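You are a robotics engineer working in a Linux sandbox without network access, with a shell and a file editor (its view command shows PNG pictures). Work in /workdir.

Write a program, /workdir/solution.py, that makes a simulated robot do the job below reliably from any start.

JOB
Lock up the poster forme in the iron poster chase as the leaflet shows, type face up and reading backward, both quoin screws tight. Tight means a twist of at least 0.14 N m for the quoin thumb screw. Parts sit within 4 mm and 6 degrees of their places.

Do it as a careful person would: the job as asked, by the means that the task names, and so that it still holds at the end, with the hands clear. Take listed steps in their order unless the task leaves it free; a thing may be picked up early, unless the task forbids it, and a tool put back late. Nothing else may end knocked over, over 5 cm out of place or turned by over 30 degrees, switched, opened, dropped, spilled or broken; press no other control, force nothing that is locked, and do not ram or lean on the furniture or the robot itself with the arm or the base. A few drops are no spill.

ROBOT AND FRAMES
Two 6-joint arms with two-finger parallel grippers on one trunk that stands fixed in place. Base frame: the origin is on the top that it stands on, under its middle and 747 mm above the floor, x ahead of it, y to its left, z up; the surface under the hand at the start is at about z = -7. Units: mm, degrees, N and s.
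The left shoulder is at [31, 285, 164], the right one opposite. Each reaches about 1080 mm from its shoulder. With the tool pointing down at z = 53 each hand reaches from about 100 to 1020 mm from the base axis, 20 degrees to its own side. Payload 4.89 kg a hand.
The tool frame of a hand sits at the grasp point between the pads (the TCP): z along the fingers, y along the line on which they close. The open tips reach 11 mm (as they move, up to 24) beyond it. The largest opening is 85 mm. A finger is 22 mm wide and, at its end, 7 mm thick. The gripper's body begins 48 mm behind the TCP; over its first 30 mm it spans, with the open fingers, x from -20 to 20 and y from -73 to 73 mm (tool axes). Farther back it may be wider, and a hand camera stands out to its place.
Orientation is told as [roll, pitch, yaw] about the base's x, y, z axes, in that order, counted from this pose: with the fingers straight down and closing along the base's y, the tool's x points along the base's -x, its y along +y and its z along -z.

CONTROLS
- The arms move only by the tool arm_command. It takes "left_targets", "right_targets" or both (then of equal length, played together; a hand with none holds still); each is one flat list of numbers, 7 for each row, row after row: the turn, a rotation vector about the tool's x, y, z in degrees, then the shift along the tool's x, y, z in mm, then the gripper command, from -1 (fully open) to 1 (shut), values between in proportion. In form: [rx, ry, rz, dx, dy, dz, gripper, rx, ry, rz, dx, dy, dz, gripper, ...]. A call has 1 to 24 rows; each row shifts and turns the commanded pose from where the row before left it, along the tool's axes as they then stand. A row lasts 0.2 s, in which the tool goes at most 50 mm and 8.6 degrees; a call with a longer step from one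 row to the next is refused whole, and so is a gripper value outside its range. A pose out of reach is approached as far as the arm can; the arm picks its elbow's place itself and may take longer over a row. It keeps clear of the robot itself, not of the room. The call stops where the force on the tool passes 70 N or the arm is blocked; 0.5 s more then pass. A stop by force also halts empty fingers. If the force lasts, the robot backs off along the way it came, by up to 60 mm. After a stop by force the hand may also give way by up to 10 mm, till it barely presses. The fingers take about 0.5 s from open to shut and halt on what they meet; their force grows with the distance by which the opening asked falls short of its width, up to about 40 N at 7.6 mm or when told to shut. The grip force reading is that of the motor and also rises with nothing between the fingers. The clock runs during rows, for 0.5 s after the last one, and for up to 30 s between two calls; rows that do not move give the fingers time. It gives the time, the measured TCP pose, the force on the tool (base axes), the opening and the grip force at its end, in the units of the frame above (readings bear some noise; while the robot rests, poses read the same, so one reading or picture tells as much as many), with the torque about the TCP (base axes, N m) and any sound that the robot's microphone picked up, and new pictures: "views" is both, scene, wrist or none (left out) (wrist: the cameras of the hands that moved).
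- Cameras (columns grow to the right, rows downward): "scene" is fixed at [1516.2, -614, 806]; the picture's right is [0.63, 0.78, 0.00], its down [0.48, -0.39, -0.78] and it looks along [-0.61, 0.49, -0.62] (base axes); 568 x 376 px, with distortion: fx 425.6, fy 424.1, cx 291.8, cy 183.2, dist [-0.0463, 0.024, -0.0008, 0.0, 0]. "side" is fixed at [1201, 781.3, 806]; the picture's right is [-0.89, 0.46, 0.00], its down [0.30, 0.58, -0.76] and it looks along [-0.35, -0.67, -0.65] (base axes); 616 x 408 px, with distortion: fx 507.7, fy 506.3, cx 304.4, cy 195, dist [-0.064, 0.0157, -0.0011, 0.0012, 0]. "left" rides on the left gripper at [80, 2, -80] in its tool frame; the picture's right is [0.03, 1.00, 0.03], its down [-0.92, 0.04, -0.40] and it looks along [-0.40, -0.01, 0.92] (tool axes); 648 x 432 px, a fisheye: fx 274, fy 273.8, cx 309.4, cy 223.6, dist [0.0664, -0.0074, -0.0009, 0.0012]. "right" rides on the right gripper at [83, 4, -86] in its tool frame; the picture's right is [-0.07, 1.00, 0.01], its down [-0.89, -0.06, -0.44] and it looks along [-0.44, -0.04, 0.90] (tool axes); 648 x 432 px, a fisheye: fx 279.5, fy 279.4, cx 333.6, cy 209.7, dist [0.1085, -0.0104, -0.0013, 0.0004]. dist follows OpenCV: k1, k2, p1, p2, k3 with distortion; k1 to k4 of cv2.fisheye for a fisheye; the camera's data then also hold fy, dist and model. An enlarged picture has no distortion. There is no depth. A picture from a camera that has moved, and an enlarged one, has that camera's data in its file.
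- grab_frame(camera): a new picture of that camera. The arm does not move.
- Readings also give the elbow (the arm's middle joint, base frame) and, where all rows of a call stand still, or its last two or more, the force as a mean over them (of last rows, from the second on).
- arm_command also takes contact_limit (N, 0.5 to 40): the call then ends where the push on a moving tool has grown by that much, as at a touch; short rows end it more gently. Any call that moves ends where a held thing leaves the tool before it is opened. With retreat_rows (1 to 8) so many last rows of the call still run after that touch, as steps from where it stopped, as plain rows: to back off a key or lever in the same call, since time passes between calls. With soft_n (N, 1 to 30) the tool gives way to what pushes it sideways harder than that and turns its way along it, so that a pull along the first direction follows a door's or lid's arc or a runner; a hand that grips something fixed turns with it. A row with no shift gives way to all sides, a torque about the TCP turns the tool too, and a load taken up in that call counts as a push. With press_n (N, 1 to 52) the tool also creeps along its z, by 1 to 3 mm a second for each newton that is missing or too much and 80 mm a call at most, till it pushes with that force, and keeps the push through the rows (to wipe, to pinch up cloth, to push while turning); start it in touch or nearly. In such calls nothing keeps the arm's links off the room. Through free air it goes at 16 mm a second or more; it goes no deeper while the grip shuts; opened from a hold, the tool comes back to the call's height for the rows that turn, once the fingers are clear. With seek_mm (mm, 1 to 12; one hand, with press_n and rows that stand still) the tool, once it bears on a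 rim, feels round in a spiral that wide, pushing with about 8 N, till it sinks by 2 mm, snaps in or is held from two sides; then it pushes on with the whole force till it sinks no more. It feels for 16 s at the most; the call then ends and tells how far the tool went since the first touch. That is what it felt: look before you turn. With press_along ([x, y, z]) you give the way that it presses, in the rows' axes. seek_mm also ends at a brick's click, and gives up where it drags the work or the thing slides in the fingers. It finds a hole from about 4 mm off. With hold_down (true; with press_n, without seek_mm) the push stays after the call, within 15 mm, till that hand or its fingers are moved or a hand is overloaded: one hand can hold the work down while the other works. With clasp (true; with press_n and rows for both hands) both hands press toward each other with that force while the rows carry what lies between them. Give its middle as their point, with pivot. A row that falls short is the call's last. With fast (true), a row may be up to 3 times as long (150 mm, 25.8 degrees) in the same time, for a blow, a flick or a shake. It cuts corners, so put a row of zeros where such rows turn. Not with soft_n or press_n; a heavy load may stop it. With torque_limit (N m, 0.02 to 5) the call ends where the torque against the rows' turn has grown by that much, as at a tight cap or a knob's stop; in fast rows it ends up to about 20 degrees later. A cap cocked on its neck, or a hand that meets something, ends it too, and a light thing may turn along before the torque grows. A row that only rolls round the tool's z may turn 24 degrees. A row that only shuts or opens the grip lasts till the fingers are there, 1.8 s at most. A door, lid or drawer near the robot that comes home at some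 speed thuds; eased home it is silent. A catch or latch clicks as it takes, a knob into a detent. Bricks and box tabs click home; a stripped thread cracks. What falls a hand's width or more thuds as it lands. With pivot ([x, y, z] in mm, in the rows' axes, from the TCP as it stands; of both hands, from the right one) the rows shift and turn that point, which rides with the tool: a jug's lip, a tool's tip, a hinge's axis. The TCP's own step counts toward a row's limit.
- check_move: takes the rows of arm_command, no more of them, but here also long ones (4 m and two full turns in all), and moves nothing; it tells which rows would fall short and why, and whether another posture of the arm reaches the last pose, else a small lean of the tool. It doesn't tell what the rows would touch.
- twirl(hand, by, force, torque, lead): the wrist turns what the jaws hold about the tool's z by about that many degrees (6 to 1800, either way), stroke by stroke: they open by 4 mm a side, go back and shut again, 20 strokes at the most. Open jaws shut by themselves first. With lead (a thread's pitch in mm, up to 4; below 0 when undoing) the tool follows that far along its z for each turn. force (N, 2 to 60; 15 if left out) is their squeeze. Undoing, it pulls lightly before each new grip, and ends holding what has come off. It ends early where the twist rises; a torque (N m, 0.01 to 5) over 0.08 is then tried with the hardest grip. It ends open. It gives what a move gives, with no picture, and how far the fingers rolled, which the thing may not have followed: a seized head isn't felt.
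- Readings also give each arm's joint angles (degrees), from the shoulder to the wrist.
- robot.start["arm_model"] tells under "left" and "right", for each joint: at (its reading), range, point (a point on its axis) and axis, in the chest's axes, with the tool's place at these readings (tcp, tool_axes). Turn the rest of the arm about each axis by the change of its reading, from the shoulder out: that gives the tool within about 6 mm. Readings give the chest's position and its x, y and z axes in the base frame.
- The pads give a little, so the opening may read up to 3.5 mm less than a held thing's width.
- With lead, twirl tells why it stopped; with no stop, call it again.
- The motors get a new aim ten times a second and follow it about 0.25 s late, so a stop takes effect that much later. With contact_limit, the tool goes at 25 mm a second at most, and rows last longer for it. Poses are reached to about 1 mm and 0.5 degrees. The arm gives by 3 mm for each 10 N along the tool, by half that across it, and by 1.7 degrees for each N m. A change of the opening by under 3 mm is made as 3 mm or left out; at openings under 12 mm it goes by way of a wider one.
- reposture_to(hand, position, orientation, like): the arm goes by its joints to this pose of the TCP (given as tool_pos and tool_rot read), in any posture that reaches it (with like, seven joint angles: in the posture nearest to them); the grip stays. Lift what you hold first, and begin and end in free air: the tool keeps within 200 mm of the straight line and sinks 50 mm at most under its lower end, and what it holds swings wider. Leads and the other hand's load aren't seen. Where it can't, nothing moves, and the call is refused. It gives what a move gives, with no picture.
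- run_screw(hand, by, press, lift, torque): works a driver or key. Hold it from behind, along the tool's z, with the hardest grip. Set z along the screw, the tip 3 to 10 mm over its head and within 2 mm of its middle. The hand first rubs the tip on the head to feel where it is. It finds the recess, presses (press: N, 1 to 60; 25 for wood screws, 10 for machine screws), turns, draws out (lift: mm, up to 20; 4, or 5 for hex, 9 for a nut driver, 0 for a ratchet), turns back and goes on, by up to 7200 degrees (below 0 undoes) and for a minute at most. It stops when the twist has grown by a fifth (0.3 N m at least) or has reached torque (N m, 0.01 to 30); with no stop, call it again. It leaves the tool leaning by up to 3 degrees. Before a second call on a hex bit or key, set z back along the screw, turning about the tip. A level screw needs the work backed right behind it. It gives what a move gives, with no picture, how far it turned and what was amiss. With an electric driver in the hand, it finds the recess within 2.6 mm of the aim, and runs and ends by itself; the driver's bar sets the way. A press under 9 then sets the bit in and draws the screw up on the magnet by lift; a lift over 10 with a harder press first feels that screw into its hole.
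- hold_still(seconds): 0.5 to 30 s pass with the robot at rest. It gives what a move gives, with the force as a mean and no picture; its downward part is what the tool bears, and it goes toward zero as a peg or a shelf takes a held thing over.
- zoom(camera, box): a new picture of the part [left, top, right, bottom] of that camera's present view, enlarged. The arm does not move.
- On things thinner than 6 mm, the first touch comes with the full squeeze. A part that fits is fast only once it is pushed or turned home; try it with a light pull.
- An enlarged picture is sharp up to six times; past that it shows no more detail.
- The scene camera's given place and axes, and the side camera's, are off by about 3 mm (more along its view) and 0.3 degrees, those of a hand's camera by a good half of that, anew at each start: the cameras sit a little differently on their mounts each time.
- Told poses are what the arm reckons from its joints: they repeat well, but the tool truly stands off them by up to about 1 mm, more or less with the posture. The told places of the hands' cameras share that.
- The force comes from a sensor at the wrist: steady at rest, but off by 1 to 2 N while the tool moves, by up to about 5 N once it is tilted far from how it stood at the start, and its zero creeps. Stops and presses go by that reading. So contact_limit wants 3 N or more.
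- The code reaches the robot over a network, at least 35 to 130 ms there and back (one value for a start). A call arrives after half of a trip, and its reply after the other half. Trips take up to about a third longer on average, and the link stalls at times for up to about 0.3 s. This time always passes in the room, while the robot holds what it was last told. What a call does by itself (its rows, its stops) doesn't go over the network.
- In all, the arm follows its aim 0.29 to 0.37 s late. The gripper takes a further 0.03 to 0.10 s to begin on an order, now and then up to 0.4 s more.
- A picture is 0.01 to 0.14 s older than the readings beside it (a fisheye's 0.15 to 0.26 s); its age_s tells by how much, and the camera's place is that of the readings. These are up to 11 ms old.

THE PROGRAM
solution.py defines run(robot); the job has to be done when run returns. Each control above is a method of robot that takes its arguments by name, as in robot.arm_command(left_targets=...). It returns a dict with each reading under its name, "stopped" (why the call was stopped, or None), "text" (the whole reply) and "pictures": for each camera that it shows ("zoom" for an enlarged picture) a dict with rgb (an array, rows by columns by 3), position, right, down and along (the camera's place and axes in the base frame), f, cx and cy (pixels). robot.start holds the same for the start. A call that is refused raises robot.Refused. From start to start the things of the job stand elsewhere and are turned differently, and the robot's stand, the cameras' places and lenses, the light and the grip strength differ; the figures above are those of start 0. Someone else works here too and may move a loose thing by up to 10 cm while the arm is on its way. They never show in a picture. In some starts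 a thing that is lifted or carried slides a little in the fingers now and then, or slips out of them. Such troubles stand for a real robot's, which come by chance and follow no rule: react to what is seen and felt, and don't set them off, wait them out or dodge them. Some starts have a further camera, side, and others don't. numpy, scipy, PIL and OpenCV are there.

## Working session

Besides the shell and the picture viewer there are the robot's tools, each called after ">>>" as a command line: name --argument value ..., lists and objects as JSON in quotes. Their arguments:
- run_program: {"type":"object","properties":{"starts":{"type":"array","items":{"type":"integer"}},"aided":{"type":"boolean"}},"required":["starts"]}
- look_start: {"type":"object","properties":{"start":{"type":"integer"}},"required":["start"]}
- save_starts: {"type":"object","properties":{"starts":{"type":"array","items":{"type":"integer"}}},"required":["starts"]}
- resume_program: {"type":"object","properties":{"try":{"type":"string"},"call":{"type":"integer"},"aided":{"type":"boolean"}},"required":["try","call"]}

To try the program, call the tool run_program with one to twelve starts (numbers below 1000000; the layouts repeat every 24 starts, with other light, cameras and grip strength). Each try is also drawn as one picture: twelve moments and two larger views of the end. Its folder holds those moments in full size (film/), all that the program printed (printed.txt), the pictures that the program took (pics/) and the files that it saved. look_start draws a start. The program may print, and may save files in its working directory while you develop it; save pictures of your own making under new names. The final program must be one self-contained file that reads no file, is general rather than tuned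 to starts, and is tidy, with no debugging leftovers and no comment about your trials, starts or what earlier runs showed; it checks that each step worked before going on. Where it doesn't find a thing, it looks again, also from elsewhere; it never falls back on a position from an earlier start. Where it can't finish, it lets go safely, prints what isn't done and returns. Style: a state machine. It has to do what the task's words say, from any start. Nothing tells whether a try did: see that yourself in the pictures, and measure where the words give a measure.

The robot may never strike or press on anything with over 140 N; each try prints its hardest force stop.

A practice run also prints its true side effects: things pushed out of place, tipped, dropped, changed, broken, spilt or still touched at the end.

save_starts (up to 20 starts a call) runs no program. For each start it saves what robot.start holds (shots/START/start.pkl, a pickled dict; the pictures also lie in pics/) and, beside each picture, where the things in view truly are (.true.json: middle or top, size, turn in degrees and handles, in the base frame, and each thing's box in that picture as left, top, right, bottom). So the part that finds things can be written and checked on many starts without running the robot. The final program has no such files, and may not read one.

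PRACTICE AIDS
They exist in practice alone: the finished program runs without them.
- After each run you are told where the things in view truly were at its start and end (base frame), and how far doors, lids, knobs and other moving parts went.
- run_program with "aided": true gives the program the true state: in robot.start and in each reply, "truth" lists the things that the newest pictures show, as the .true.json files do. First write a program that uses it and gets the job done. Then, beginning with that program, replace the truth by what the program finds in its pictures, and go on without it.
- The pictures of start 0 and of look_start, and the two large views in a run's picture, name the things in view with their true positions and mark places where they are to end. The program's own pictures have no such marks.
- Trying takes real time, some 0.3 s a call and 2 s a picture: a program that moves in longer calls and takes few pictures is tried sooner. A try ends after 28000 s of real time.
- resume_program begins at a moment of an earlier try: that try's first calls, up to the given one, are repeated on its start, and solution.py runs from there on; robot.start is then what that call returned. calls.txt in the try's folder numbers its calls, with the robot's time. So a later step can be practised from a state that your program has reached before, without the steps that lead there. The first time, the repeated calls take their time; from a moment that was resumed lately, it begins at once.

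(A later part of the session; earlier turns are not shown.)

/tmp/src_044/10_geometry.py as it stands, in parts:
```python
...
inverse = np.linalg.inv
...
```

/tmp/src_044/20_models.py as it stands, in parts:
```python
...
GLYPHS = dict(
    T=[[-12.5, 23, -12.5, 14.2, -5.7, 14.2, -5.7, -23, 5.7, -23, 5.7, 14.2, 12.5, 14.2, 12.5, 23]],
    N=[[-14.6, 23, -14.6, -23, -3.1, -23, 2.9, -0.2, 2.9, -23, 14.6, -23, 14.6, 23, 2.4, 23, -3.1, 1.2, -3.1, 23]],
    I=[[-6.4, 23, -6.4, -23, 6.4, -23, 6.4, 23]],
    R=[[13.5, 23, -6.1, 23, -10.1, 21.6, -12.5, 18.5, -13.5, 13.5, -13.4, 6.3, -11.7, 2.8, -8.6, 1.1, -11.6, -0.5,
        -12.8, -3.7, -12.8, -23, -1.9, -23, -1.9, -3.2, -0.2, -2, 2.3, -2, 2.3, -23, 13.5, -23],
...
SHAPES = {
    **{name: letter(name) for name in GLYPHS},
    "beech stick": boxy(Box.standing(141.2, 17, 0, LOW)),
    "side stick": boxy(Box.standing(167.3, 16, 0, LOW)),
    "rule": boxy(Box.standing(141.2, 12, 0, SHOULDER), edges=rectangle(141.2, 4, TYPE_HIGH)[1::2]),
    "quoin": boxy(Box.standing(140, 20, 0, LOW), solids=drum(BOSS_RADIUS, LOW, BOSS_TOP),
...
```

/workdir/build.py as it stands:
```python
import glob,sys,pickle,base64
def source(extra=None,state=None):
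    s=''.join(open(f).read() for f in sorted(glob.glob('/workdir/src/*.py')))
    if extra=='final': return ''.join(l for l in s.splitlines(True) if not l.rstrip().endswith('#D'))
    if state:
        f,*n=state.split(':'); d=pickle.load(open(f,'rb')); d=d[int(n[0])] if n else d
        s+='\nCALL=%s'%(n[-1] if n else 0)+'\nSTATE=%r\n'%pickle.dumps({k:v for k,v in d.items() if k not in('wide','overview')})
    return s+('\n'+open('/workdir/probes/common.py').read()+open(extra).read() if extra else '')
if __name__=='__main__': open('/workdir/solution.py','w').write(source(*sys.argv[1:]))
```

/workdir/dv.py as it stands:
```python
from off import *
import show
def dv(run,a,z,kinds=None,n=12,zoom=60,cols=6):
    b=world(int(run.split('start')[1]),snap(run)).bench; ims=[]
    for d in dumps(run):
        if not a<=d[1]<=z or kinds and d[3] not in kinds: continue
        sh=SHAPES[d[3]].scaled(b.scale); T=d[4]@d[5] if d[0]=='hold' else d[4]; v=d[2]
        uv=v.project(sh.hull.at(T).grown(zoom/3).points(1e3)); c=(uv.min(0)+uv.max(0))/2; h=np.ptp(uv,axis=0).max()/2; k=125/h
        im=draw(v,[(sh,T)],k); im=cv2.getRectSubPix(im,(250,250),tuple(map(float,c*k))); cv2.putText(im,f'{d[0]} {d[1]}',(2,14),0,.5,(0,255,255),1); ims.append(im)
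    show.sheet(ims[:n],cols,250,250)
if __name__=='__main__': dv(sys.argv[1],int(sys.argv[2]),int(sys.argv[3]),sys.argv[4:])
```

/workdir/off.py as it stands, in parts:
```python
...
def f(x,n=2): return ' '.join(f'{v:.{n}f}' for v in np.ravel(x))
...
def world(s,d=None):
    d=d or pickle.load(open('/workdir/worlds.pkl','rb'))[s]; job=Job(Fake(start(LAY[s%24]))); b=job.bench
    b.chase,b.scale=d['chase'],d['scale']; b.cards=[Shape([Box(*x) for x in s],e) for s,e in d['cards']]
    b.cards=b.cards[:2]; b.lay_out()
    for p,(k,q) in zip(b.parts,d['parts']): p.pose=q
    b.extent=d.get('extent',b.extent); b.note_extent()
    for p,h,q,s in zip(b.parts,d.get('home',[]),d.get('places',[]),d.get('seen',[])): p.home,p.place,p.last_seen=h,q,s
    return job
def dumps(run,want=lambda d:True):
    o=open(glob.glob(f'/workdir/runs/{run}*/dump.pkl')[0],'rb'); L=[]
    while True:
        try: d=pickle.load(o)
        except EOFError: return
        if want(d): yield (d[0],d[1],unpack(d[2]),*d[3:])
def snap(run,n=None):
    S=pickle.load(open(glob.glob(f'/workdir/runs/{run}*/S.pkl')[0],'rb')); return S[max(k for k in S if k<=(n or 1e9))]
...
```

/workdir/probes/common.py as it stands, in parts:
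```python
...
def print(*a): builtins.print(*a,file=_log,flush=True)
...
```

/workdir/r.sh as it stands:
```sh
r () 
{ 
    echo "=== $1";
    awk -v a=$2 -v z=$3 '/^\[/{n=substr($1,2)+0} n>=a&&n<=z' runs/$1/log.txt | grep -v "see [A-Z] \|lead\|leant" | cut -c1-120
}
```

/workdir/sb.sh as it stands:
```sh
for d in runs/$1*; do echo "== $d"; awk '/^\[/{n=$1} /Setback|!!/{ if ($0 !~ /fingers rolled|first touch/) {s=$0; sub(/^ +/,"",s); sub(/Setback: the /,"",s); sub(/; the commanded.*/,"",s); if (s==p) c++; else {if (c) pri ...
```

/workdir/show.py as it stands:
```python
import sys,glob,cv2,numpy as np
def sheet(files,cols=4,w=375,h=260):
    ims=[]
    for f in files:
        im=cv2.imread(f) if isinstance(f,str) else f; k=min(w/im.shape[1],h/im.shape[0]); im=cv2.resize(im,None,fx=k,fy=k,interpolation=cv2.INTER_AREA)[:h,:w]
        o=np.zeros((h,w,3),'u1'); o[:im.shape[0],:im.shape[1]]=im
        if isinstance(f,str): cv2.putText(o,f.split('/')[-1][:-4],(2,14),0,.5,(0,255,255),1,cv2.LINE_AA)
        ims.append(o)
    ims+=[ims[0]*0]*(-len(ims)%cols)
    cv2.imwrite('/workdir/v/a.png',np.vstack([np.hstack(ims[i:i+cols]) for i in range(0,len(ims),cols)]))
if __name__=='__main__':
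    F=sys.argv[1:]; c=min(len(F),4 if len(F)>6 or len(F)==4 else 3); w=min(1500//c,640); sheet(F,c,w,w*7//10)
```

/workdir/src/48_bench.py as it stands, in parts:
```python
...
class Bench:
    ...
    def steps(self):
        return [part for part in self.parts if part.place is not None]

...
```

>>> run_program --starts '[255,283,264,265,266,267,269,270,272,273,274,275]'

```text
start 255: the program ran to its end; ended at 1631 s after 778 calls; force stops 0; side effects: none; picture: runs/045_start255/film.png
truly, at the start (base frame, mm): poster letter p middle [874.0, -364.0, 9.0], turned 130.0 degrees; poster letter r middle [666.0, -331.0, 9.0], turned -155.0 degrees; poster letter i middle [703.0, -466.0, 9.0], turned 160.0 degrees; poster letter n middle [704.0, -248.0, 9.0], turned -164.0 degrees; poster letter t middle [884.0, -442.0, 9.0], turned 75.0 degrees; poster letter s middle [641.0, -250.0, 9.0], turned 95.0 degrees; poster letter a middle [928.0, -105.0, 9.0], turned -156.0 degrees; poster letter l middle [905.0, -252.0, 9.0], turned 146.0 degrees; poster letter e middle [829.0, -259.0, 9.0], turned -79.0 degrees; beech furniture stick middle [962.0, 66.0, 6.0], turned 154.0 degrees; beech furniture stick middle [708.0, 138.0, 6.0], turned 70.0 degrees; brass rule middle [855.0, 427.0, 9.0], turned -138.0 degrees; red side stick middle [610.0, 166.0, 6.0], turned 97.0 degrees; steel quoin middle [834.0, 249.0, 10.0], turned -150.0 degrees; steel quoin middle [784.0, -566.0, 10.0], turned 154.0 degrees; quoin thumb screw middle [615.0, 332.0, 11.0], turned 68.0 degrees
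truly, at the end (base frame, mm): poster letter p middle [673.0, -41.0, 21.0], turned 93.0 degrees; poster letter r middle [674.0, -71.0, 21.0], turned 93.0 degrees; poster letter i middle [676.0, -95.0, 21.0], turned -87.0 degrees; poster letter n middle [677.0, -119.0, 21.0], turned 93.0 degrees; poster letter t middle [678.0, -150.0, 21.0], turned 93.0 degrees; poster letter s middle [734.0, -41.0, 21.0], turned 93.0 degrees; poster letter a middle [736.0, -77.0, 21.0], turned 93.0 degrees; poster letter l middle [737.0, -112.0, 21.0], turned 93.0 degrees; poster letter e middle [739.0, -144.0, 21.0], turned 93.0 degrees; beech furniture stick middle [769.0, -90.0, 17.0], turned 93.0 degrees; beech furniture stick middle [643.0, -97.0, 17.0], turned 93.0 degrees; brass rule middle [706.0, -93.0, 21.0], turned 93.0 degrees; red side stick middle [712.0, -16.0, 17.0], turned -177.0 degrees; steel quoin middle [789.0, -89.0, 21.0], turned 92.0 degrees; steel quoin middle [712.0, 3.0, 21.0], turned -178.0 degrees; quoin thumb screw middle [789.0, -89.0, 33.0], turned 163.0 degrees
locked {12: 2}

start 283: the program ran to its end; ended at 1685 s after 875 calls; force stops 0; side effects: none; picture: runs/045_start283/film.png
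truly, at the start (base frame, mm): poster letter p middle [850.0, -323.0, 10.0], turned 176.0 degrees; poster letter r middle [963.0, -278.0, 10.0], turned 92.0 degrees; poster letter i middle [1048.0, -323.0, 10.0], turned 135.0 degrees; poster letter n middle [682.0, -490.0, 10.0], turned 88.0 degrees; poster letter t middle [674.0, -243.0, 10.0], turned 89.0 degrees; poster letter s middle [703.0, -352.0, 10.0], turned -12.0 degrees; poster letter a middle [760.0, -290.0, 10.0], turned 32.0 degrees; poster letter l middle [794.0, -390.0, 10.0], turned -146.0 degrees; poster letter e middle [645.0, -375.0, 10.0], turned 6.0 degrees; beech furniture stick middle [1009.0, 251.0, 6.0], turned -153.0 degrees; beech furniture stick middle [948.0, -8.0, 6.0], turned 40.0 degrees; brass rule middle [728.0, 154.0, 10.0], turned -92.0 degrees; red side stick middle [866.0, -550.0, 6.0], turned 51.0 degrees; steel quoin middle [826.0, 114.0, 10.0], turned 104.0 degrees; steel quoin middle [902.0, -156.0, 10.0], turned -106.0 degrees; quoin thumb screw middle [674.0, 131.0, 11.0], turned -165.0 degrees
truly, at the end (base frame, mm): poster letter p middle [719.0, -70.0, 21.0], turned 88.0 degrees; poster letter r middle [718.0, -100.0, 21.0], turned 88.0 degrees; poster letter i middle [717.0, -124.0, 21.0], turned -92.0 degrees; poster letter n middle [716.0, -148.0, 21.0], turned 88.0 degrees; poster letter t middle [715.0, -179.0, 21.0], turned 88.0 degrees; poster letter s middle [779.0, -75.0, 21.0], turned 88.0 degrees; poster letter a middle [778.0, -112.0, 21.0], turned 88.0 degrees; poster letter l middle [777.0, -146.0, 21.0], turned 88.0 degrees; poster letter e middle [775.0, -179.0, 21.0], turned 88.0 degrees; beech furniture stick middle [810.0, -127.0, 18.0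], turned 88.0 degrees; beech furniture stick middle [684.0, -123.0, 18.0], turned 88.0 degrees; brass rule middle [747.0, -125.0, 21.0], turned -92.0 degrees; red side stick middle [761.0, -48.0, 18.0], turned -3.0 degrees; steel quoin middle [760.0, -29.0, 22.0], turned 177.0 degrees; steel quoin middle [830.0, -128.0, 22.0], turned -93.0 degrees; quoin thumb screw middle [830.0, -128.0, 33.0], turned 50.0 degrees
locked {}

start 264: the program ran to its end; ended at 2473 s after 1253 calls; force stops 0; side effects: none; picture: runs/045_start264/film.png
truly, at the start (base frame, mm): poster letter p middle [978.0, 9.0, 5.0], turned -169.0 degrees; poster letter r middle [1035.0, -88.0, 5.0], turned -88.0 degrees; poster letter i middle [1070.0, -278.0, 5.0], turned -137.0 degrees; poster letter n middle [797.0, -385.0, 5.0], turned 136.0 degrees; poster letter t middle [814.0, -306.0, 5.0], turned -156.0 degrees; poster letter s middle [717.0, -246.0, 5.0], turned -169.0 degrees; poster letter a middle [882.0, -384.0, 5.0], turned 33.0 degrees; poster letter l middle [749.0, -311.0, 5.0], turned -66.0 degrees; poster letter e middle [889.0, -196.0, 5.0], turned 155.0 degrees; beech furniture stick middle [864.0, 286.0, 2.0], turned 176.0 degrees; beech furniture stick middle [680.0, 167.0, 2.0], turned -79.0 degrees; brass rule middle [911.0, 153.0, 5.0], turned -2.0 degrees; red side stick middle [782.0, 174.0, 2.0], turned -79.0 degrees; steel quoin middle [731.0, 226.0, 6.0], turned -74.0 degrees; steel quoin middle [788.0, -524.0, 6.0], turned -110.0 degrees; quoin thumb screw middle [654.0, 497.0, 7.0], turned 153.0 degrees
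truly, at the end (base frame, mm): poster letter p middle [737.0, -14.0, 18.0], turned 96.0 degrees; poster letter r middle [740.0, -45.0, 18.0], turned 96.0 degrees; poster letter i middle [743.0, -70.0, 18.0], turned -84.0 degrees; poster letter n middle [746.0, -95.0, 18.0], turned 96.0 degrees; poster letter t middle [749.0, -127.0, 18.0], turned 96.0 degrees; poster letter s middle [801.0, -10.0, 18.0], turned 96.0 degrees; poster letter a middle [805.0, -48.0, 18.0], turned 96.0 degrees; poster letter l middle [809.0, -85.0, 18.0], turned 96.0 degrees; poster letter e middle [813.0, -118.0, 18.0], turned 96.0 degrees; beech furniture stick middle [708.0, -73.0, 14.0], turned -84.0 degrees; beech furniture stick middle [841.0, -59.0, 14.0], turned 96.0 degrees; brass rule middle [775.0, -66.0, 18.0], turned -84.0 degrees; red side stick middle [778.0, 17.0, 14.0], turned 5.0 degrees; steel quoin middle [776.0, 35.0, 18.0], turned 5.0 degrees; steel quoin middle [862.0, -57.0, 18.0], turned 95.0 degrees; quoin thumb screw middle [862.0, -57.0, 30.0], turned -47.0 degrees
locked {1: 8, 16: 3}

start 265: the program ran to its end; ended at 1661 s after 850 calls; force stops 0; side effects: none; picture: runs/045_start265/film.png
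truly, at the start (base frame, mm): poster letter p middle [766.0, -447.0, 5.0], turned -128.0 degrees; poster letter r middle [671.0, -424.0, 5.0], turned 149.0 degrees; poster letter i middle [584.0, -414.0, 5.0], turned 16.0 degrees; poster letter n middle [925.0, -373.0, 5.0], turned -164.0 degrees; poster letter t middle [871.0, -471.0, 5.0], turned -175.0 degrees; poster letter s middle [608.0, -338.0, 5.0], turned -81.0 degrees; poster letter a middle [767.0, -316.0, 5.0], turned 176.0 degrees; poster letter l middle [884.0, -215.0, 5.0], turned -127.0 degrees; poster letter e middle [837.0, -326.0, 5.0], turned -10.0 degrees; beech furniture stick middle [715.0, 73.0, 1.0], turned -94.0 degrees; beech furniture stick middle [765.0, 91.0, 1.0], turned -82.0 degrees; brass rule middle [711.0, -590.0, 5.0], turned -30.0 degrees; red side stick middle [662.0, 193.0, 1.0], turned 102.0 degrees; steel quoin middle [989.0, -84.0, 5.0], turned 120.0 degrees; steel quoin middle [654.0, 369.0, 5.0], turned 164.0 degrees; quoin thumb screw middle [868.0, -128.0, 7.0], turned -48.0 degrees
truly, at the end (base frame, mm): poster letter p middle [661.0, -110.0, 17.0], turned 86.0 degrees; poster letter r middle [658.0, -143.0, 17.0], turned 86.0 degrees; poster letter i middle [656.0, -168.0, 17.0], turned -94.0 degrees; poster letter n middle [655.0, -194.0, 17.0], turned 86.0 degrees; poster letter t middle [652.0, -227.0, 17.0], turned 86.0 degrees; poster letter s middle [725.0, -118.0, 17.0], turned 86.0 degrees; poster letter a middle [723.0, -157.0, 17.0], turned 86.0 degrees; poster letter l middle [720.0, -194.0, 17.0], turned 86.0 degrees; poster letter e middle [717.0, -229.0, 17.0], turned 86.0 degrees; beech furniture stick middle [757.0, -175.0, 14.0], turned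 -94.0 degrees; beech furniture stick middle [621.0, -165.0, 14.0], turned -94.0 degrees; brass rule middle [689.0, -170.0, 17.0], turned 86.0 degrees; red side stick middle [707.0, -89.0, 14.0], turned -4.0 degrees; steel quoin middle [709.0, -69.0, 18.0], turned 175.0 degrees; steel quoin middle [777.0, -177.0, 18.0], turned -95.0 degrees; quoin thumb screw middle [777.0, -177.0, 30.0], turned -22.0 degrees
locked {}

start 266: the program ran to its end; ended at 1732 s after 925 calls; force stops 0; side effects: none; picture: runs/045_start266/film.png
truly, at the start (base frame, mm): poster letter p middle [919.0, -460.0, 2.0], turned -78.0 degrees; poster letter r middle [779.0, -505.0, 2.0], turned -166.0 degrees; poster letter i middle [664.0, -564.0, 2.0], turned -118.0 degrees; poster letter n middle [704.0, -283.0, 2.0], turned -73.0 degrees; poster letter t middle [916.0, -389.0, 2.0], turned 76.0 degrees; poster letter s middle [996.0, -302.0, 2.0], turned -68.0 degrees; poster letter a middle [788.0, -289.0, 2.0], turned -99.0 degrees; poster letter l middle [661.0, -473.0, 2.0], turned -54.0 degrees; poster letter e middle [727.0, -402.0, 2.0], turned -48.0 degrees; beech furniture stick middle [812.0, 118.0, -1.0], turned -94.0 degrees; beech furniture stick middle [769.0, 105.0, -1.0], turned 84.0 degrees; brass rule middle [892.0, 117.0, 2.0], turned 89.0 degrees; red side stick middle [713.0, 147.0, -1.0], turned 77.0 degrees; steel quoin middle [990.0, -43.0, 3.0], turned 90.0 degrees; steel quoin middle [779.0, -617.0, 3.0], turned -159.0 degrees; quoin thumb screw middle [956.0, 384.0, 4.0], turned 51.0 degrees
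truly, at the end (base frame, mm): poster letter p middle [745.0, -84.0, 15.0], turned 83.0 degrees; poster letter r middle [741.0, -116.0, 15.0], turned 83.0 degrees; poster letter i middle [738.0, -140.0, 15.0], turned -97.0 degrees; poster letter n middle [735.0, -165.0, 15.0], turned 83.0 degrees; poster letter t middle [731.0, -197.0, 15.0], turned 83.0 degrees; poster letter s middle [808.0, -94.0, 15.0], turned 83.0 degrees; poster letter a middle [803.0, -132.0, 15.0], turned 83.0 degrees; poster letter l middle [799.0, -168.0, 15.0], turned 83.0 degrees; poster letter e middle [795.0, -202.0, 15.0], turned 83.0 degrees; beech furniture stick middle [704.0, -136.0, 11.0], turned -97.0 degrees; beech furniture stick middle [836.0, -152.0, 11.0], turned 83.0 degrees; brass rule middle [770.0, -144.0, 15.0], turned 83.0 degrees; red side stick middle [791.0, -64.0, 11.0], turned -7.0 degrees; steel quoin middle [793.0, -45.0, 15.0], turned -7.0 degrees; steel quoin middle [856.0, -154.0, 15.0], turned -98.0 degrees; quoin thumb screw middle [856.0, -154.0, 27.0], turned -112.0 degrees
locked {}

start 267: the program ran to its end; ended at 1149 s after 746 calls; force stops 0; side effects: none; picture: runs/045_start267/film.png
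truly, at the start (base frame, mm): poster letter p middle [905.0, -445.0, 9.0], turned 137.0 degrees; poster letter r middle [696.0, -293.0, 9.0], turned -7.0 degrees; poster letter i middle [815.0, -258.0, 9.0], turned 97.0 degrees; poster letter n middle [954.0, -318.0, 9.0], turned -137.0 degrees; poster letter t middle [800.0, -472.0, 9.0], turned -17.0 degrees; poster letter s middle [678.0, -369.0, 9.0], turned -63.0 degrees; poster letter a middle [974.0, -159.0, 9.0], turned -81.0 degrees; poster letter l middle [776.0, -321.0, 9.0], turned 5.0 degrees; poster letter e middle [983.0, -467.0, 9.0], turned -13.0 degrees; beech furniture stick middle [886.0, 147.0, 5.0], turned 90.0 degrees; beech furniture stick middle [998.0, 333.0, 5.0], turned 6.0 degrees; brass rule middle [834.0, 142.0, 9.0], turned 84.0 degrees; red side stick middle [762.0, 121.0, 5.0], turned -83.0 degrees; steel quoin middle [1041.0, -40.0, 9.0], turned 83.0 degrees; steel quoin middle [784.0, -593.0, 9.0], turned -37.0 degrees; quoin thumb screw middle [841.0, 390.0, 11.0], turned 126.0 degrees
truly, at the end (base frame, mm): poster letter p middle [751.0, -73.0, 21.0], turned 83.0 degrees; poster letter r middle [747.0, -104.0, 25.0], turned -61.0 degrees; poster letter i middle [745.0, -124.0, 21.0], turned -97.0 degrees; poster letter n middle [742.0, -149.0, 21.0], turned 83.0 degrees; poster letter t middle [738.0, -179.0, 21.0], turned 83.0 degrees; poster letter s middle [811.0, -80.0, 21.0], turned 83.0 degrees; poster letter a middle [810.0, -117.0, 21.0], turned 83.0 degrees; poster letter l middle [804.0, -152.0, 21.0], turned 83.0 degrees; poster letter e middle [800.0, -184.0, 21.0], turned 83.0 degrees; beech furniture stick middle [841.0, -136.0, 17.0], turned 83.0 degrees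; beech furniture stick middle [712.0, -120.0, 17.0], turned -97.0 degrees; brass rule middle [775.0, -128.0, 21.0], turned 84.0 degrees; red side stick middle [795.0, -50.0, 17.0], turned -7.0 degrees; steel quoin middle [977.0, 26.0, 9.0], turned 40.0 degrees; steel quoin middle [784.0, -593.0, 9.0], turned -37.0 degrees; quoin thumb screw middle [841.0, 390.0, 11.0], turned 126.0 degrees
Not done: the letter R is not in its place {4: 19, 9: 2, 12: 2}

start 269: the program ran to its end; ended at 2642 s after 1166 calls; force stops 0; side effects: none; picture: runs/045_start269/film.png
truly, at the start (base frame, mm): poster letter p middle [810.0, -160.0, 10.0], turned -97.0 degrees; poster letter r middle [704.0, -161.0, 10.0], turned 113.0 degrees; poster letter i middle [666.0, -444.0, 10.0], turned -52.0 degrees; poster letter n middle [961.0, -356.0, 10.0], turned 173.0 degrees; poster letter t middle [860.0, -223.0, 10.0], turned -159.0 degrees; poster letter s middle [927.0, -132.0, 10.0], turned -97.0 degrees; poster letter a middle [1054.0, -65.0, 10.0], turned 14.0 degrees; poster letter l middle [891.0, -469.0, 10.0], turned 83.0 degrees; poster letter e middle [977.0, 10.0, 10.0], turned -116.0 degrees; beech furniture stick middle [900.0, 278.0, 6.0], turned 88.0 degrees; beech furniture stick middle [798.0, 190.0, 6.0], turned 3.0 degrees; brass rule middle [729.0, 295.0, 10.0], turned 93.0 degrees; red side stick middle [694.0, 284.0, 6.0], turned 89.0 degrees; steel quoin middle [992.0, 215.0, 10.0], turned -160.0 degrees; steel quoin middle [804.0, -375.0, 10.0], turned 30.0 degrees; quoin thumb screw middle [896.0, 529.0, 11.0], turned -56.0 degrees
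truly, at the end (base frame, mm): poster letter p middle [742.0, 61.0, 21.0], turned 90.0 degrees; poster letter r middle [741.0, 32.0, 21.0], turned 90.0 degrees; poster letter i middle [741.0, 9.0, 21.0], turned 89.0 degrees; poster letter n middle [741.0, -16.0, 21.0], turned 90.0 degrees; poster letter t middle [741.0, -46.0, 21.0], turned 89.0 degrees; poster letter s middle [801.0, 58.0, 21.0], turned 89.0 degrees; poster letter a middle [801.0, 22.0, 21.0], turned 89.0 degrees; poster letter l middle [801.0, -12.0, 21.0], turned 89.0 degrees; poster letter e middle [800.0, -44.0, 21.0], turned 89.0 degrees; beech furniture stick middle [833.0, 7.0, 18.0], turned -91.0 degrees; beech furniture stick middle [709.0, 8.0, 18.0], turned 90.0 degrees; brass rule middle [771.0, 8.0, 21.0], turned 89.0 degrees; red side stick middle [782.0, 84.0, 18.0], turned -1.0 degrees; steel quoin middle [783.0, 102.0, 21.0], turned 179.0 degrees; steel quoin middle [852.0, 7.0, 21.0], turned -91.0 degrees; quoin thumb screw middle [852.0, 7.0, 33.0], turned -96.0 degrees
locked {7: 14}

start 270: the program ran to its end; ended at 2205 s after 1158 calls; force stops 0; side effects: none; picture: runs/045_start270/film.png
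truly, at the start (base frame, mm): poster letter p middle [663.0, -458.0, 2.0], turned -123.0 degrees; poster letter r middle [974.0, 11.0, 2.0], turned -100.0 degrees; poster letter i middle [683.0, -180.0, 2.0], turned 137.0 degrees; poster letter n middle [920.0, -300.0, 2.0], turned 72.0 degrees; poster letter t middle [857.0, -155.0, 2.0], turned -111.0 degrees; poster letter s middle [679.0, -327.0, 2.0], turned -150.0 degrees; poster letter a middle [765.0, -157.0, 2.0], turned -136.0 degrees; poster letter l middle [753.0, -431.0, 2.0], turned -121.0 degrees; poster letter e middle [943.0, -137.0, 2.0], turned 99.0 degrees; beech furniture stick middle [817.0, 297.0, -2.0], turned 83.0 degrees; beech furniture stick middle [742.0, 300.0, -2.0], turned 71.0 degrees; brass rule middle [950.0, 136.0, 2.0], turned 40.0 degrees; red side stick middle [668.0, 278.0, -2.0], turned 86.0 degrees; steel quoin middle [995.0, 323.0, 2.0], turned -148.0 degrees; steel quoin middle [820.0, -388.0, 2.0], turned 86.0 degrees; quoin thumb screw middle [955.0, 420.0, 3.0], turned 143.0 degrees
truly, at the end (base frame, mm): poster letter p middle [718.0, 86.0, 13.0], turned 88.0 degrees; poster letter r middle [717.0, 56.0, 13.0], turned 88.0 degrees; poster letter i middle [717.0, 33.0, 13.0], turned -92.0 degrees; poster letter n middle [716.0, 9.0, 13.0], turned 88.0 degrees; poster letter t middle [715.0, -21.0, 13.0], turned 88.0 degrees; poster letter s middle [778.0, 82.0, 13.0], turned 88.0 degrees; poster letter a middle [777.0, 46.0, 13.0], turned 88.0 degrees; poster letter l middle [776.0, 12.0, 13.0], turned 88.0 degrees; poster letter e middle [775.0, -20.0, 13.0], turned 88.0 degrees; beech furniture stick middle [684.0, 34.0, 10.0], turned -92.0 degrees; beech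 furniture stick middle [809.0, 31.0, 10.0], turned 88.0 degrees; brass rule middle [747.0, 32.0, 13.0], turned 88.0 degrees; red side stick middle [759.0, 109.0, 10.0], turned -2.0 degrees; steel quoin middle [759.0, 127.0, 13.0], turned -3.0 degrees; steel quoin middle [828.0, 30.0, 13.0], turned -93.0 degrees; quoin thumb screw middle [759.0, 127.0, 25.0], turned 105.0 degrees
locked {1: 4, 13: 2}

start 272: the program ran to its end; ended at 2399 s after 1266 calls; force stops 0; side effects: none; picture: runs/045_start272/film.png
truly, at the start (base frame, mm): poster letter p middle [949.0, -258.0, 5.0], turned 172.0 degrees; poster letter r middle [715.0, -261.0, 5.0], turned 31.0 degrees; poster letter i middle [813.0, -298.0, 5.0], turned -108.0 degrees; poster letter n middle [952.0, 9.0, 5.0], turned 62.0 degrees; poster letter t middle [1020.0, -399.0, 5.0], turned 84.0 degrees; poster letter s middle [1009.0, -181.0, 5.0], turned 135.0 degrees; poster letter a middle [790.0, -235.0, 5.0], turned 157.0 degrees; poster letter l middle [875.0, -359.0, 5.0], turned 96.0 degrees; poster letter e middle [713.0, -396.0, 5.0], turned -179.0 degrees; beech furniture stick middle [757.0, 209.0, 1.0], turned -99.0 degrees; beech furniture stick middle [803.0, 231.0, 1.0], turned 93.0 degrees; brass rule middle [874.0, -509.0, 5.0], turned 169.0 degrees; red side stick middle [686.0, 190.0, 1.0], turned 101.0 degrees; steel quoin middle [986.0, 186.0, 5.0], turned 151.0 degrees; steel quoin middle [967.0, 321.0, 5.0], turned 32.0 degrees; quoin thumb screw middle [765.0, 482.0, 7.0], turned -37.0 degrees
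truly, at the end (base frame, mm): poster letter p middle [736.0, 9.0, 16.0], turned 92.0 degrees; poster letter r middle [737.0, -20.0, 16.0], turned 92.0 degrees; poster letter i middle [737.0, -43.0, 16.0], turned -88.0 degrees; poster letter n middle [738.0, -66.0, 16.0], turned 92.0 degrees; poster letter t middle [739.0, -96.0, 16.0], turned 92.0 degrees; poster letter s middle [795.0, 10.0, 16.0], turned 92.0 degrees; poster letter a middle [796.0, -26.0, 16.0], turned 92.0 degrees; poster letter l middle [798.0, -60.0, 16.0], turned 92.0 degrees; poster letter e middle [799.0, -92.0, 16.0], turned 92.0 degrees; beech furniture stick middle [829.0, -39.0, 13.0], turned -88.0 degrees; beech furniture stick middle [705.0, -44.0, 13.0], turned 92.0 degrees; brass rule middle [767.0, -42.0, 16.0], turned 92.0 degrees; red side stick middle [775.0, 34.0, 13.0], turned -178.0 degrees; steel quoin middle [772.0, 52.0, 17.0], turned 1.0 degrees; steel quoin middle [848.0, -39.0, 17.0], turned -89.0 degrees; quoin thumb screw middle [848.0, -39.0, 28.0], turned 93.0 degrees
locked {1: 4, 7: 4}

start 273: the program ran to its end; ended at 1551 s after 791 calls; force stops 0; side effects: none; picture: runs/045_start273/film.png
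truly, at the start (base frame, mm): poster letter p middle [340.0, -228.0, 7.0], turned 91.0 degrees; poster letter r middle [204.0, -398.0, 7.0], turned 176.0 degrees; poster letter i middle [304.0, -334.0, 7.0], turned -1.0 degrees; poster letter n middle [509.0, -456.0, 7.0], turned -139.0 degrees; poster letter t middle [246.0, -296.0, 7.0], turned 11.0 degrees; poster letter s middle [227.0, -196.0, 7.0], turned -74.0 degrees; poster letter a middle [385.0, -305.0, 7.0], turned -173.0 degrees; poster letter l middle [388.0, -433.0, 7.0], turned 102.0 degrees; poster letter e middle [390.0, -159.0, 7.0], turned -58.0 degrees; beech furniture stick middle [971.0, -325.0, 3.0], turned -17.0 degrees; beech furniture stick middle [655.0, -469.0, 3.0], turned -71.0 degrees; brass rule middle [819.0, -319.0, 7.0], turned 19.0 degrees; red side stick middle [845.0, -126.0, 3.0], turned 4.0 degrees; steel quoin middle [881.0, -411.0, 7.0], turned 169.0 degrees; steel quoin middle [108.0, -284.0, 7.0], turned -35.0 degrees; quoin thumb screw middle [769.0, -172.0, 9.0], turned 133.0 degrees
truly, at the end (base frame, mm): poster letter p middle [598.0, -198.0, 18.0], turned 4.0 degrees; poster letter r middle [570.0, -200.0, 18.0], turned 4.0 degrees; poster letter i middle [547.0, -202.0, 18.0], turned 4.0 degrees; poster letter n middle [524.0, -203.0, 18.0], turned 4.0 degrees; poster letter t middle [495.0, -205.0, 18.0], turned 4.0 degrees; poster letter s middle [599.0, -255.0, 18.0], turned 4.0 degrees; poster letter a middle [565.0, -258.0, 18.0], turned 4.0 degrees; poster letter l middle [532.0, -260.0, 18.0], turned 4.0 degrees; poster letter e middle [502.0, -262.0, 18.0], turned 4.0 degrees; beech furniture stick middle [545.0, -171.0, 15.0], turned 4.0 degrees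; beech furniture stick middle [553.0, -290.0, 15.0], turned 4.0 degrees; brass rule middle [549.0, -230.0, 18.0], turned 4.0 degrees; red side stick middle [623.0, -236.0, 15.0], turned 93.0 degrees; steel quoin middle [554.0, -308.0, 18.0], turned -177.0 degrees; steel quoin middle [640.0, -235.0, 18.0], turned -87.0 degrees; quoin thumb screw middle [640.0, -235.0, 29.0], turned -138.0 degrees
locked {}

start 274: the program ran to its end; ended at 1833 s after 958 calls; force stops 0; side effects: none; picture: runs/045_start274/film.png
truly, at the start (base frame, mm): poster letter p middle [740.0, -526.0, 10.0], turned -71.0 degrees; poster letter r middle [637.0, -303.0, 10.0], turned 91.0 degrees; poster letter i middle [667.0, -375.0, 10.0], turned 61.0 degrees; poster letter n middle [743.0, -316.0, 10.0], turned -91.0 degrees; poster letter t middle [805.0, -429.0, 10.0], turned -1.0 degrees; poster letter s middle [654.0, -198.0, 10.0], turned -92.0 degrees; poster letter a middle [729.0, -231.0, 10.0], turned -137.0 degrees; poster letter l middle [965.0, -207.0, 10.0], turned -2.0 degrees; poster letter e middle [639.0, -487.0, 10.0], turned -88.0 degrees; beech furniture stick middle [843.0, 476.0, 6.0], turned -32.0 degrees; beech furniture stick middle [759.0, 185.0, 6.0], turned 82.0 degrees; brass rule middle [988.0, 15.0, 10.0], turned 65.0 degrees; red side stick middle [688.0, 224.0, 6.0], turned 75.0 degrees; steel quoin middle [960.0, 206.0, 10.0], turned 24.0 degrees; steel quoin middle [889.0, -432.0, 10.0], turned 100.0 degrees; quoin thumb screw middle [926.0, 57.0, 11.0], turned -29.0 degrees
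truly, at the end (base frame, mm): poster letter p middle [711.0, 6.0, 22.0], turned 83.0 degrees; poster letter r middle [707.0, -27.0, 22.0], turned 83.0 degrees; poster letter i middle [704.0, -52.0, 22.0], turned 83.0 degrees; poster letter n middle [701.0, -78.0, 22.0], turned 83.0 degrees; poster letter t middle [697.0, -111.0, 22.0], turned 83.0 degrees; poster letter s middle [776.0, -4.0, 22.0], turned 83.0 degrees; poster letter a middle [771.0, -44.0, 22.0], turned 83.0 degrees; poster letter l middle [767.0, -81.0, 22.0], turned 83.0 degrees; poster letter e middle [763.0, -116.0, 22.0], turned 83.0 degrees; beech furniture stick middle [805.0, -64.0, 18.0], turned 83.0 degrees; beech furniture stick middle [669.0, -48.0, 18.0], turned 83.0 degrees; brass rule middle [737.0, -56.0, 22.0], turned 83.0 degrees; red side stick middle [758.0, 27.0, 18.0], turned -8.0 degrees; steel quoin middle [759.0, 47.0, 23.0], turned -7.0 degrees; steel quoin middle [825.0, -66.0, 23.0], turned -98.0 degrees; quoin thumb screw middle [759.0, 47.0, 35.0], turned 142.0 degrees
locked {14: 2, 16: 5}

start 275: the program ran to its end; ended at 2122 s after 1065 calls; force stops 0; side effects: none; picture: runs/045_start275/film.png
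truly, at the start (base frame, mm): poster letter p middle [683.0, -612.0, 2.0], turned 57.0 degrees; poster letter r middle [849.0, -420.0, 2.0], turned 150.0 degrees; poster letter i middle [1073.0, -326.0, 2.0], turned -16.0 degrees; poster letter n middle [748.0, -485.0, 2.0], turned 90.0 degrees; poster letter t middle [819.0, -314.0, 2.0], turned 170.0 degrees; poster letter s middle [952.0, -126.0, 2.0], turned -137.0 degrees; poster letter a middle [943.0, -360.0, 2.0], turned 74.0 degrees; poster letter l middle [985.0, -197.0, 2.0], turned 78.0 degrees; poster letter e middle [734.0, -380.0, 2.0], turned 144.0 degrees; beech furniture stick middle [920.0, 368.0, -1.0], turned -126.0 degrees; beech furniture stick middle [957.0, 56.0, -1.0], turned -160.0 degrees; brass rule middle [797.0, 117.0, 2.0], turned 89.0 degrees; red side stick middle [737.0, 248.0, -1.0], turned -84.0 degrees; steel quoin middle [946.0, 179.0, 3.0], turned -24.0 degrees; steel quoin middle [871.0, -531.0, 3.0], turned 173.0 degrees; quoin thumb screw middle [743.0, 84.0, 4.0], turned 124.0 degrees
truly, at the end (base frame, mm): poster letter p middle [742.0, -77.0, 14.0], turned 88.0 degrees; poster letter r middle [742.0, -107.0, 14.0], turned 88.0 degrees; poster letter i middle [741.0, -131.0, 14.0], turned 88.0 degrees; poster letter n middle [740.0, -155.0, 14.0], turned 88.0 degrees; poster letter t middle [739.0, -185.0, 14.0], turned 88.0 degrees; poster letter s middle [803.0, -82.0, 14.0], turned 88.0 degrees; poster letter a middle [801.0, -118.0, 14.0], turned 88.0 degrees; poster letter l middle [800.0, -153.0, 14.0], turned 88.0 degrees; poster letter e middle [799.0, -185.0, 14.0], turned 88.0 degrees; beech furniture stick middle [708.0, -130.0, 10.0], turned -92.0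 degrees; beech furniture stick middle [834.0, -134.0, 10.0], turned -92.0 degrees; brass rule middle [771.0, -132.0, 14.0], turned 88.0 degrees; red side stick middle [784.0, -56.0, 10.0], turned 178.0 degrees; steel quoin middle [784.0, -38.0, 14.0], turned 178.0 degrees; steel quoin middle [853.0, -135.0, 14.0], turned -93.0 degrees; quoin thumb screw middle [853.0, -135.0, 26.0], turned -25.0 degrees
locked {1: 3, 7: 2, 11: 2}
```

```bash
cd /workdir && export OMP_NUM_THREADS=1 OPENBLAS_NUM_THREADS=1; bash sb.sh 045 | grep -v '^$\|!!' | sed 's/== runs.045_start/\n#/' | tr '\n' ' ' | sed 's/#/\n/g' | cut -c1-420; echo; grep -n "PLAN R\|PUSH R" runs/045_start267/log.txt | head -5; n=$(grep -n "PLAN R" runs/045_start267/log.txt | head -1 | cut -d: -f1); sed -n "$n,$((n+26))p" runs/045_start267/log.txt | cut -c1-110; grep "see R \|rides? R" runs/045_start267/log.txt | sed -n 4,9p
```

```text
 
255 [484] side stick is not where it was.  
264 [176] letter I is not where it was. x2 [1080] screw is not where it was.  
265 [126] letter N does not lie as it was thought to.  
266  
267 [502] letter A is not where it was. [680] side stick is not where it was. [742] Setback: no hand can get the R to its place. x15  
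269 [446] letter L was not found. [537] side stick has slipped out of the jaws. [671] letter L is not where it was. [828] right arm has no room where it is to go.  
270 [832] quoin has slipped out of the jaws.  
272 [185] beech stick has slipped out of the jaws.  
273 [220] letter R is not where it was.  
274 [633] Setback: something is in the way of the quoin. [721] screw is not where it was. [759] screw does not lie as it was thought to.  
275 [284] letter N does not lie as it was thought to. [686] fingers met something beside the beech stick.  
283 [190] letter N does not lie as it was thought to. [473] letter A is not where it was. 

68:[214] PLAN R t 355.0
77:[238] PUSH R t 387.0
259:[742] PLAN R t 1132.1
262:[742] PLAN R t 1132.1
265:[742] PLAN R t 1132.1
[214] PLAN R t 355.0
  R right 14 0 in
  see R 0.72 moved 0.7 -0.8 0.2 at -197.6 26.9
  grip 49.2 49.1 43.2 err -0.4 1.1 0.1 F -0.5 0.7 -0.5 lean 0
  hold -0.7 0.7 0.2 r -0.0 1.2 -0.1 0.75 0.62 0.62 0.35
  hold 1.1 0.1 -0.9 r 0.1 -1.1 0.3 0.74 0.66 0.66 0.28
  lowered 0.8 off 0.4 -0.5 0.8 F 0.0 0.3 -0.1
  slid -0.9 -16.9 1.0 F -0.4 1.9 0.0
  see R 0.76 moved -0.1 1.0 -0.0 at 0.2 -16.7
[238] PUSH R t 387.0
  pushed True open 0 18.8 19.0 F 1.1 0.4 -0.7
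  see R 0.78 moved -0.0 0.3 0.2 at 0.5 0.0
[247] PLAN P t 401.0
  P right 59 5 in
  see P 0.71 moved 1.1 -0.6 0.1 at -354.0 -197.8
  grip 49.2 49.1 42.0 err -0.1 0.5 -0.2 F -0.2 0.3 0.5 lean 0
  hold 0.1 -0.1 -0.5 r -0.1 0.9 0.3 0.77 0.69 0.69 0.42
  hold 0.1 -0.2 -0.1 r 0.1 0.1 0.1 0.84 0.76 0.76 0.34
  lowered 0.8 off 0.0 0.2 0.8 F -0.1 0.2 0.3
  slid 0.3 -16.3 1.6 F 0.5 1.8 -0.5
  see P 0.76 moved 1.5 5.1 -1.2 at 5.5 -17.2
[272] PUSH P t 433.8
  pushed True open 0 19.5 20.1 F 2.0 0.6 -0.8
  see P 0.74 moved 0.5 0.3 0.1 at 5.9 -0.4
[283] PUSH P t 450.0
  pushed False open 0 8.2 11.3 F -0.4 1.1 -0.8
  see P 0.78 moved 0.3 -3.7 0.2 at -3.7 -1.2
  see R -0.19 moved 1.1 -0.7 1.3 at -0.1 -1.1
```

```bash
cd /workdir && export OMP_NUM_THREADS=1 OPENBLAS_NUM_THREADS=1; cat > t.py <<'E'
from off import *
job=world(267,snap('045_start267',247)); b=job.bench; b.step=5; p=b.steps[5]; P=job.planner
for d in dumps('045_start267',lambda d:d[0]=='hold' and 247<d[1]<272): print('pads in part frame',f(inverse(d[5])[:3,3]),'half width',f(p.shape.size[0]/2))
print({k:f(SHAPES[k].size[0]/2,1) for k in GLYPHS})
E
python t.py; python dv.py 045_start267 265 296 P; source r.sh; r 045_start269 425 540 | grep -v "see " | head -30
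```

```text
pads in part frame -4.60 -0.19 11.24 half width 14.76
pads in part frame -4.74 -0.30 10.78 half width 14.76
{'T': '14.6', 'N': '16.6', 'I': '8.4', 'R': '15.5', 'P': '15.0', 'E': '16.8', 'L': '16.0', 'A': '19.5', 'S': '17.8'}
=== 045_start269
[436] SEARCH A t 807.0
  look-alike E L 0.36 0.68
  look-alike L E 0.68 0.80
  perches 0.31 0.32 0.33 0.41 0.46 0.54
  perches 0.29 0.30 0.31 0.39 0.42 0.49
  found 1028 -82 -1 28 1.00
[446] SEARCH L t 854.6
  perches 0.28 0.29 0.31 0.33 0.43 0.60
  perches 0.49 0.61 0.64 0.65 0.65 0.66
Setback: the letter L was not found.
[492] RECOVER L t 1028.8
  hold -0.5 0.2 1.2 r 0.1 -3.1 0.4 0.80 0.87 0.87 0.67 0.59
  lowered -0.1 off -0.1 0.7 -0.1 F -1.6 0.8 0.8
[503] SEARCH L t 1053.8
  perches 0.40 0.44 0.45 0.46 0.50 0.52
  perches 0.53 0.55 0.55 0.57 0.70 0.79
  found 670 -80 23 -142 0.31
[526] RAKE E t 1132.5
  side stick right -10 0 rake
  grip 15.4 15.1 46.6 err 0.4 0.1 -0.1 F -1.3 0.6 -0.1 lean 0
  hold 0.4 0.3 -0.1 r 0.2 -0.2 -0.1 0.96 0.88 0.88 0.58 0.66
[537] RAKE None t 1180.5
  !! 538 stopped in row 16 (right hand): the held thing left the tool; the commanded pose is now the measured one
Setback: the side stick has slipped out of the jaws.
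[538] RECOVER None t 1186.3
[538] SEARCH side stick t 1186.3
  found 835 -188 -1 20 1.00
```

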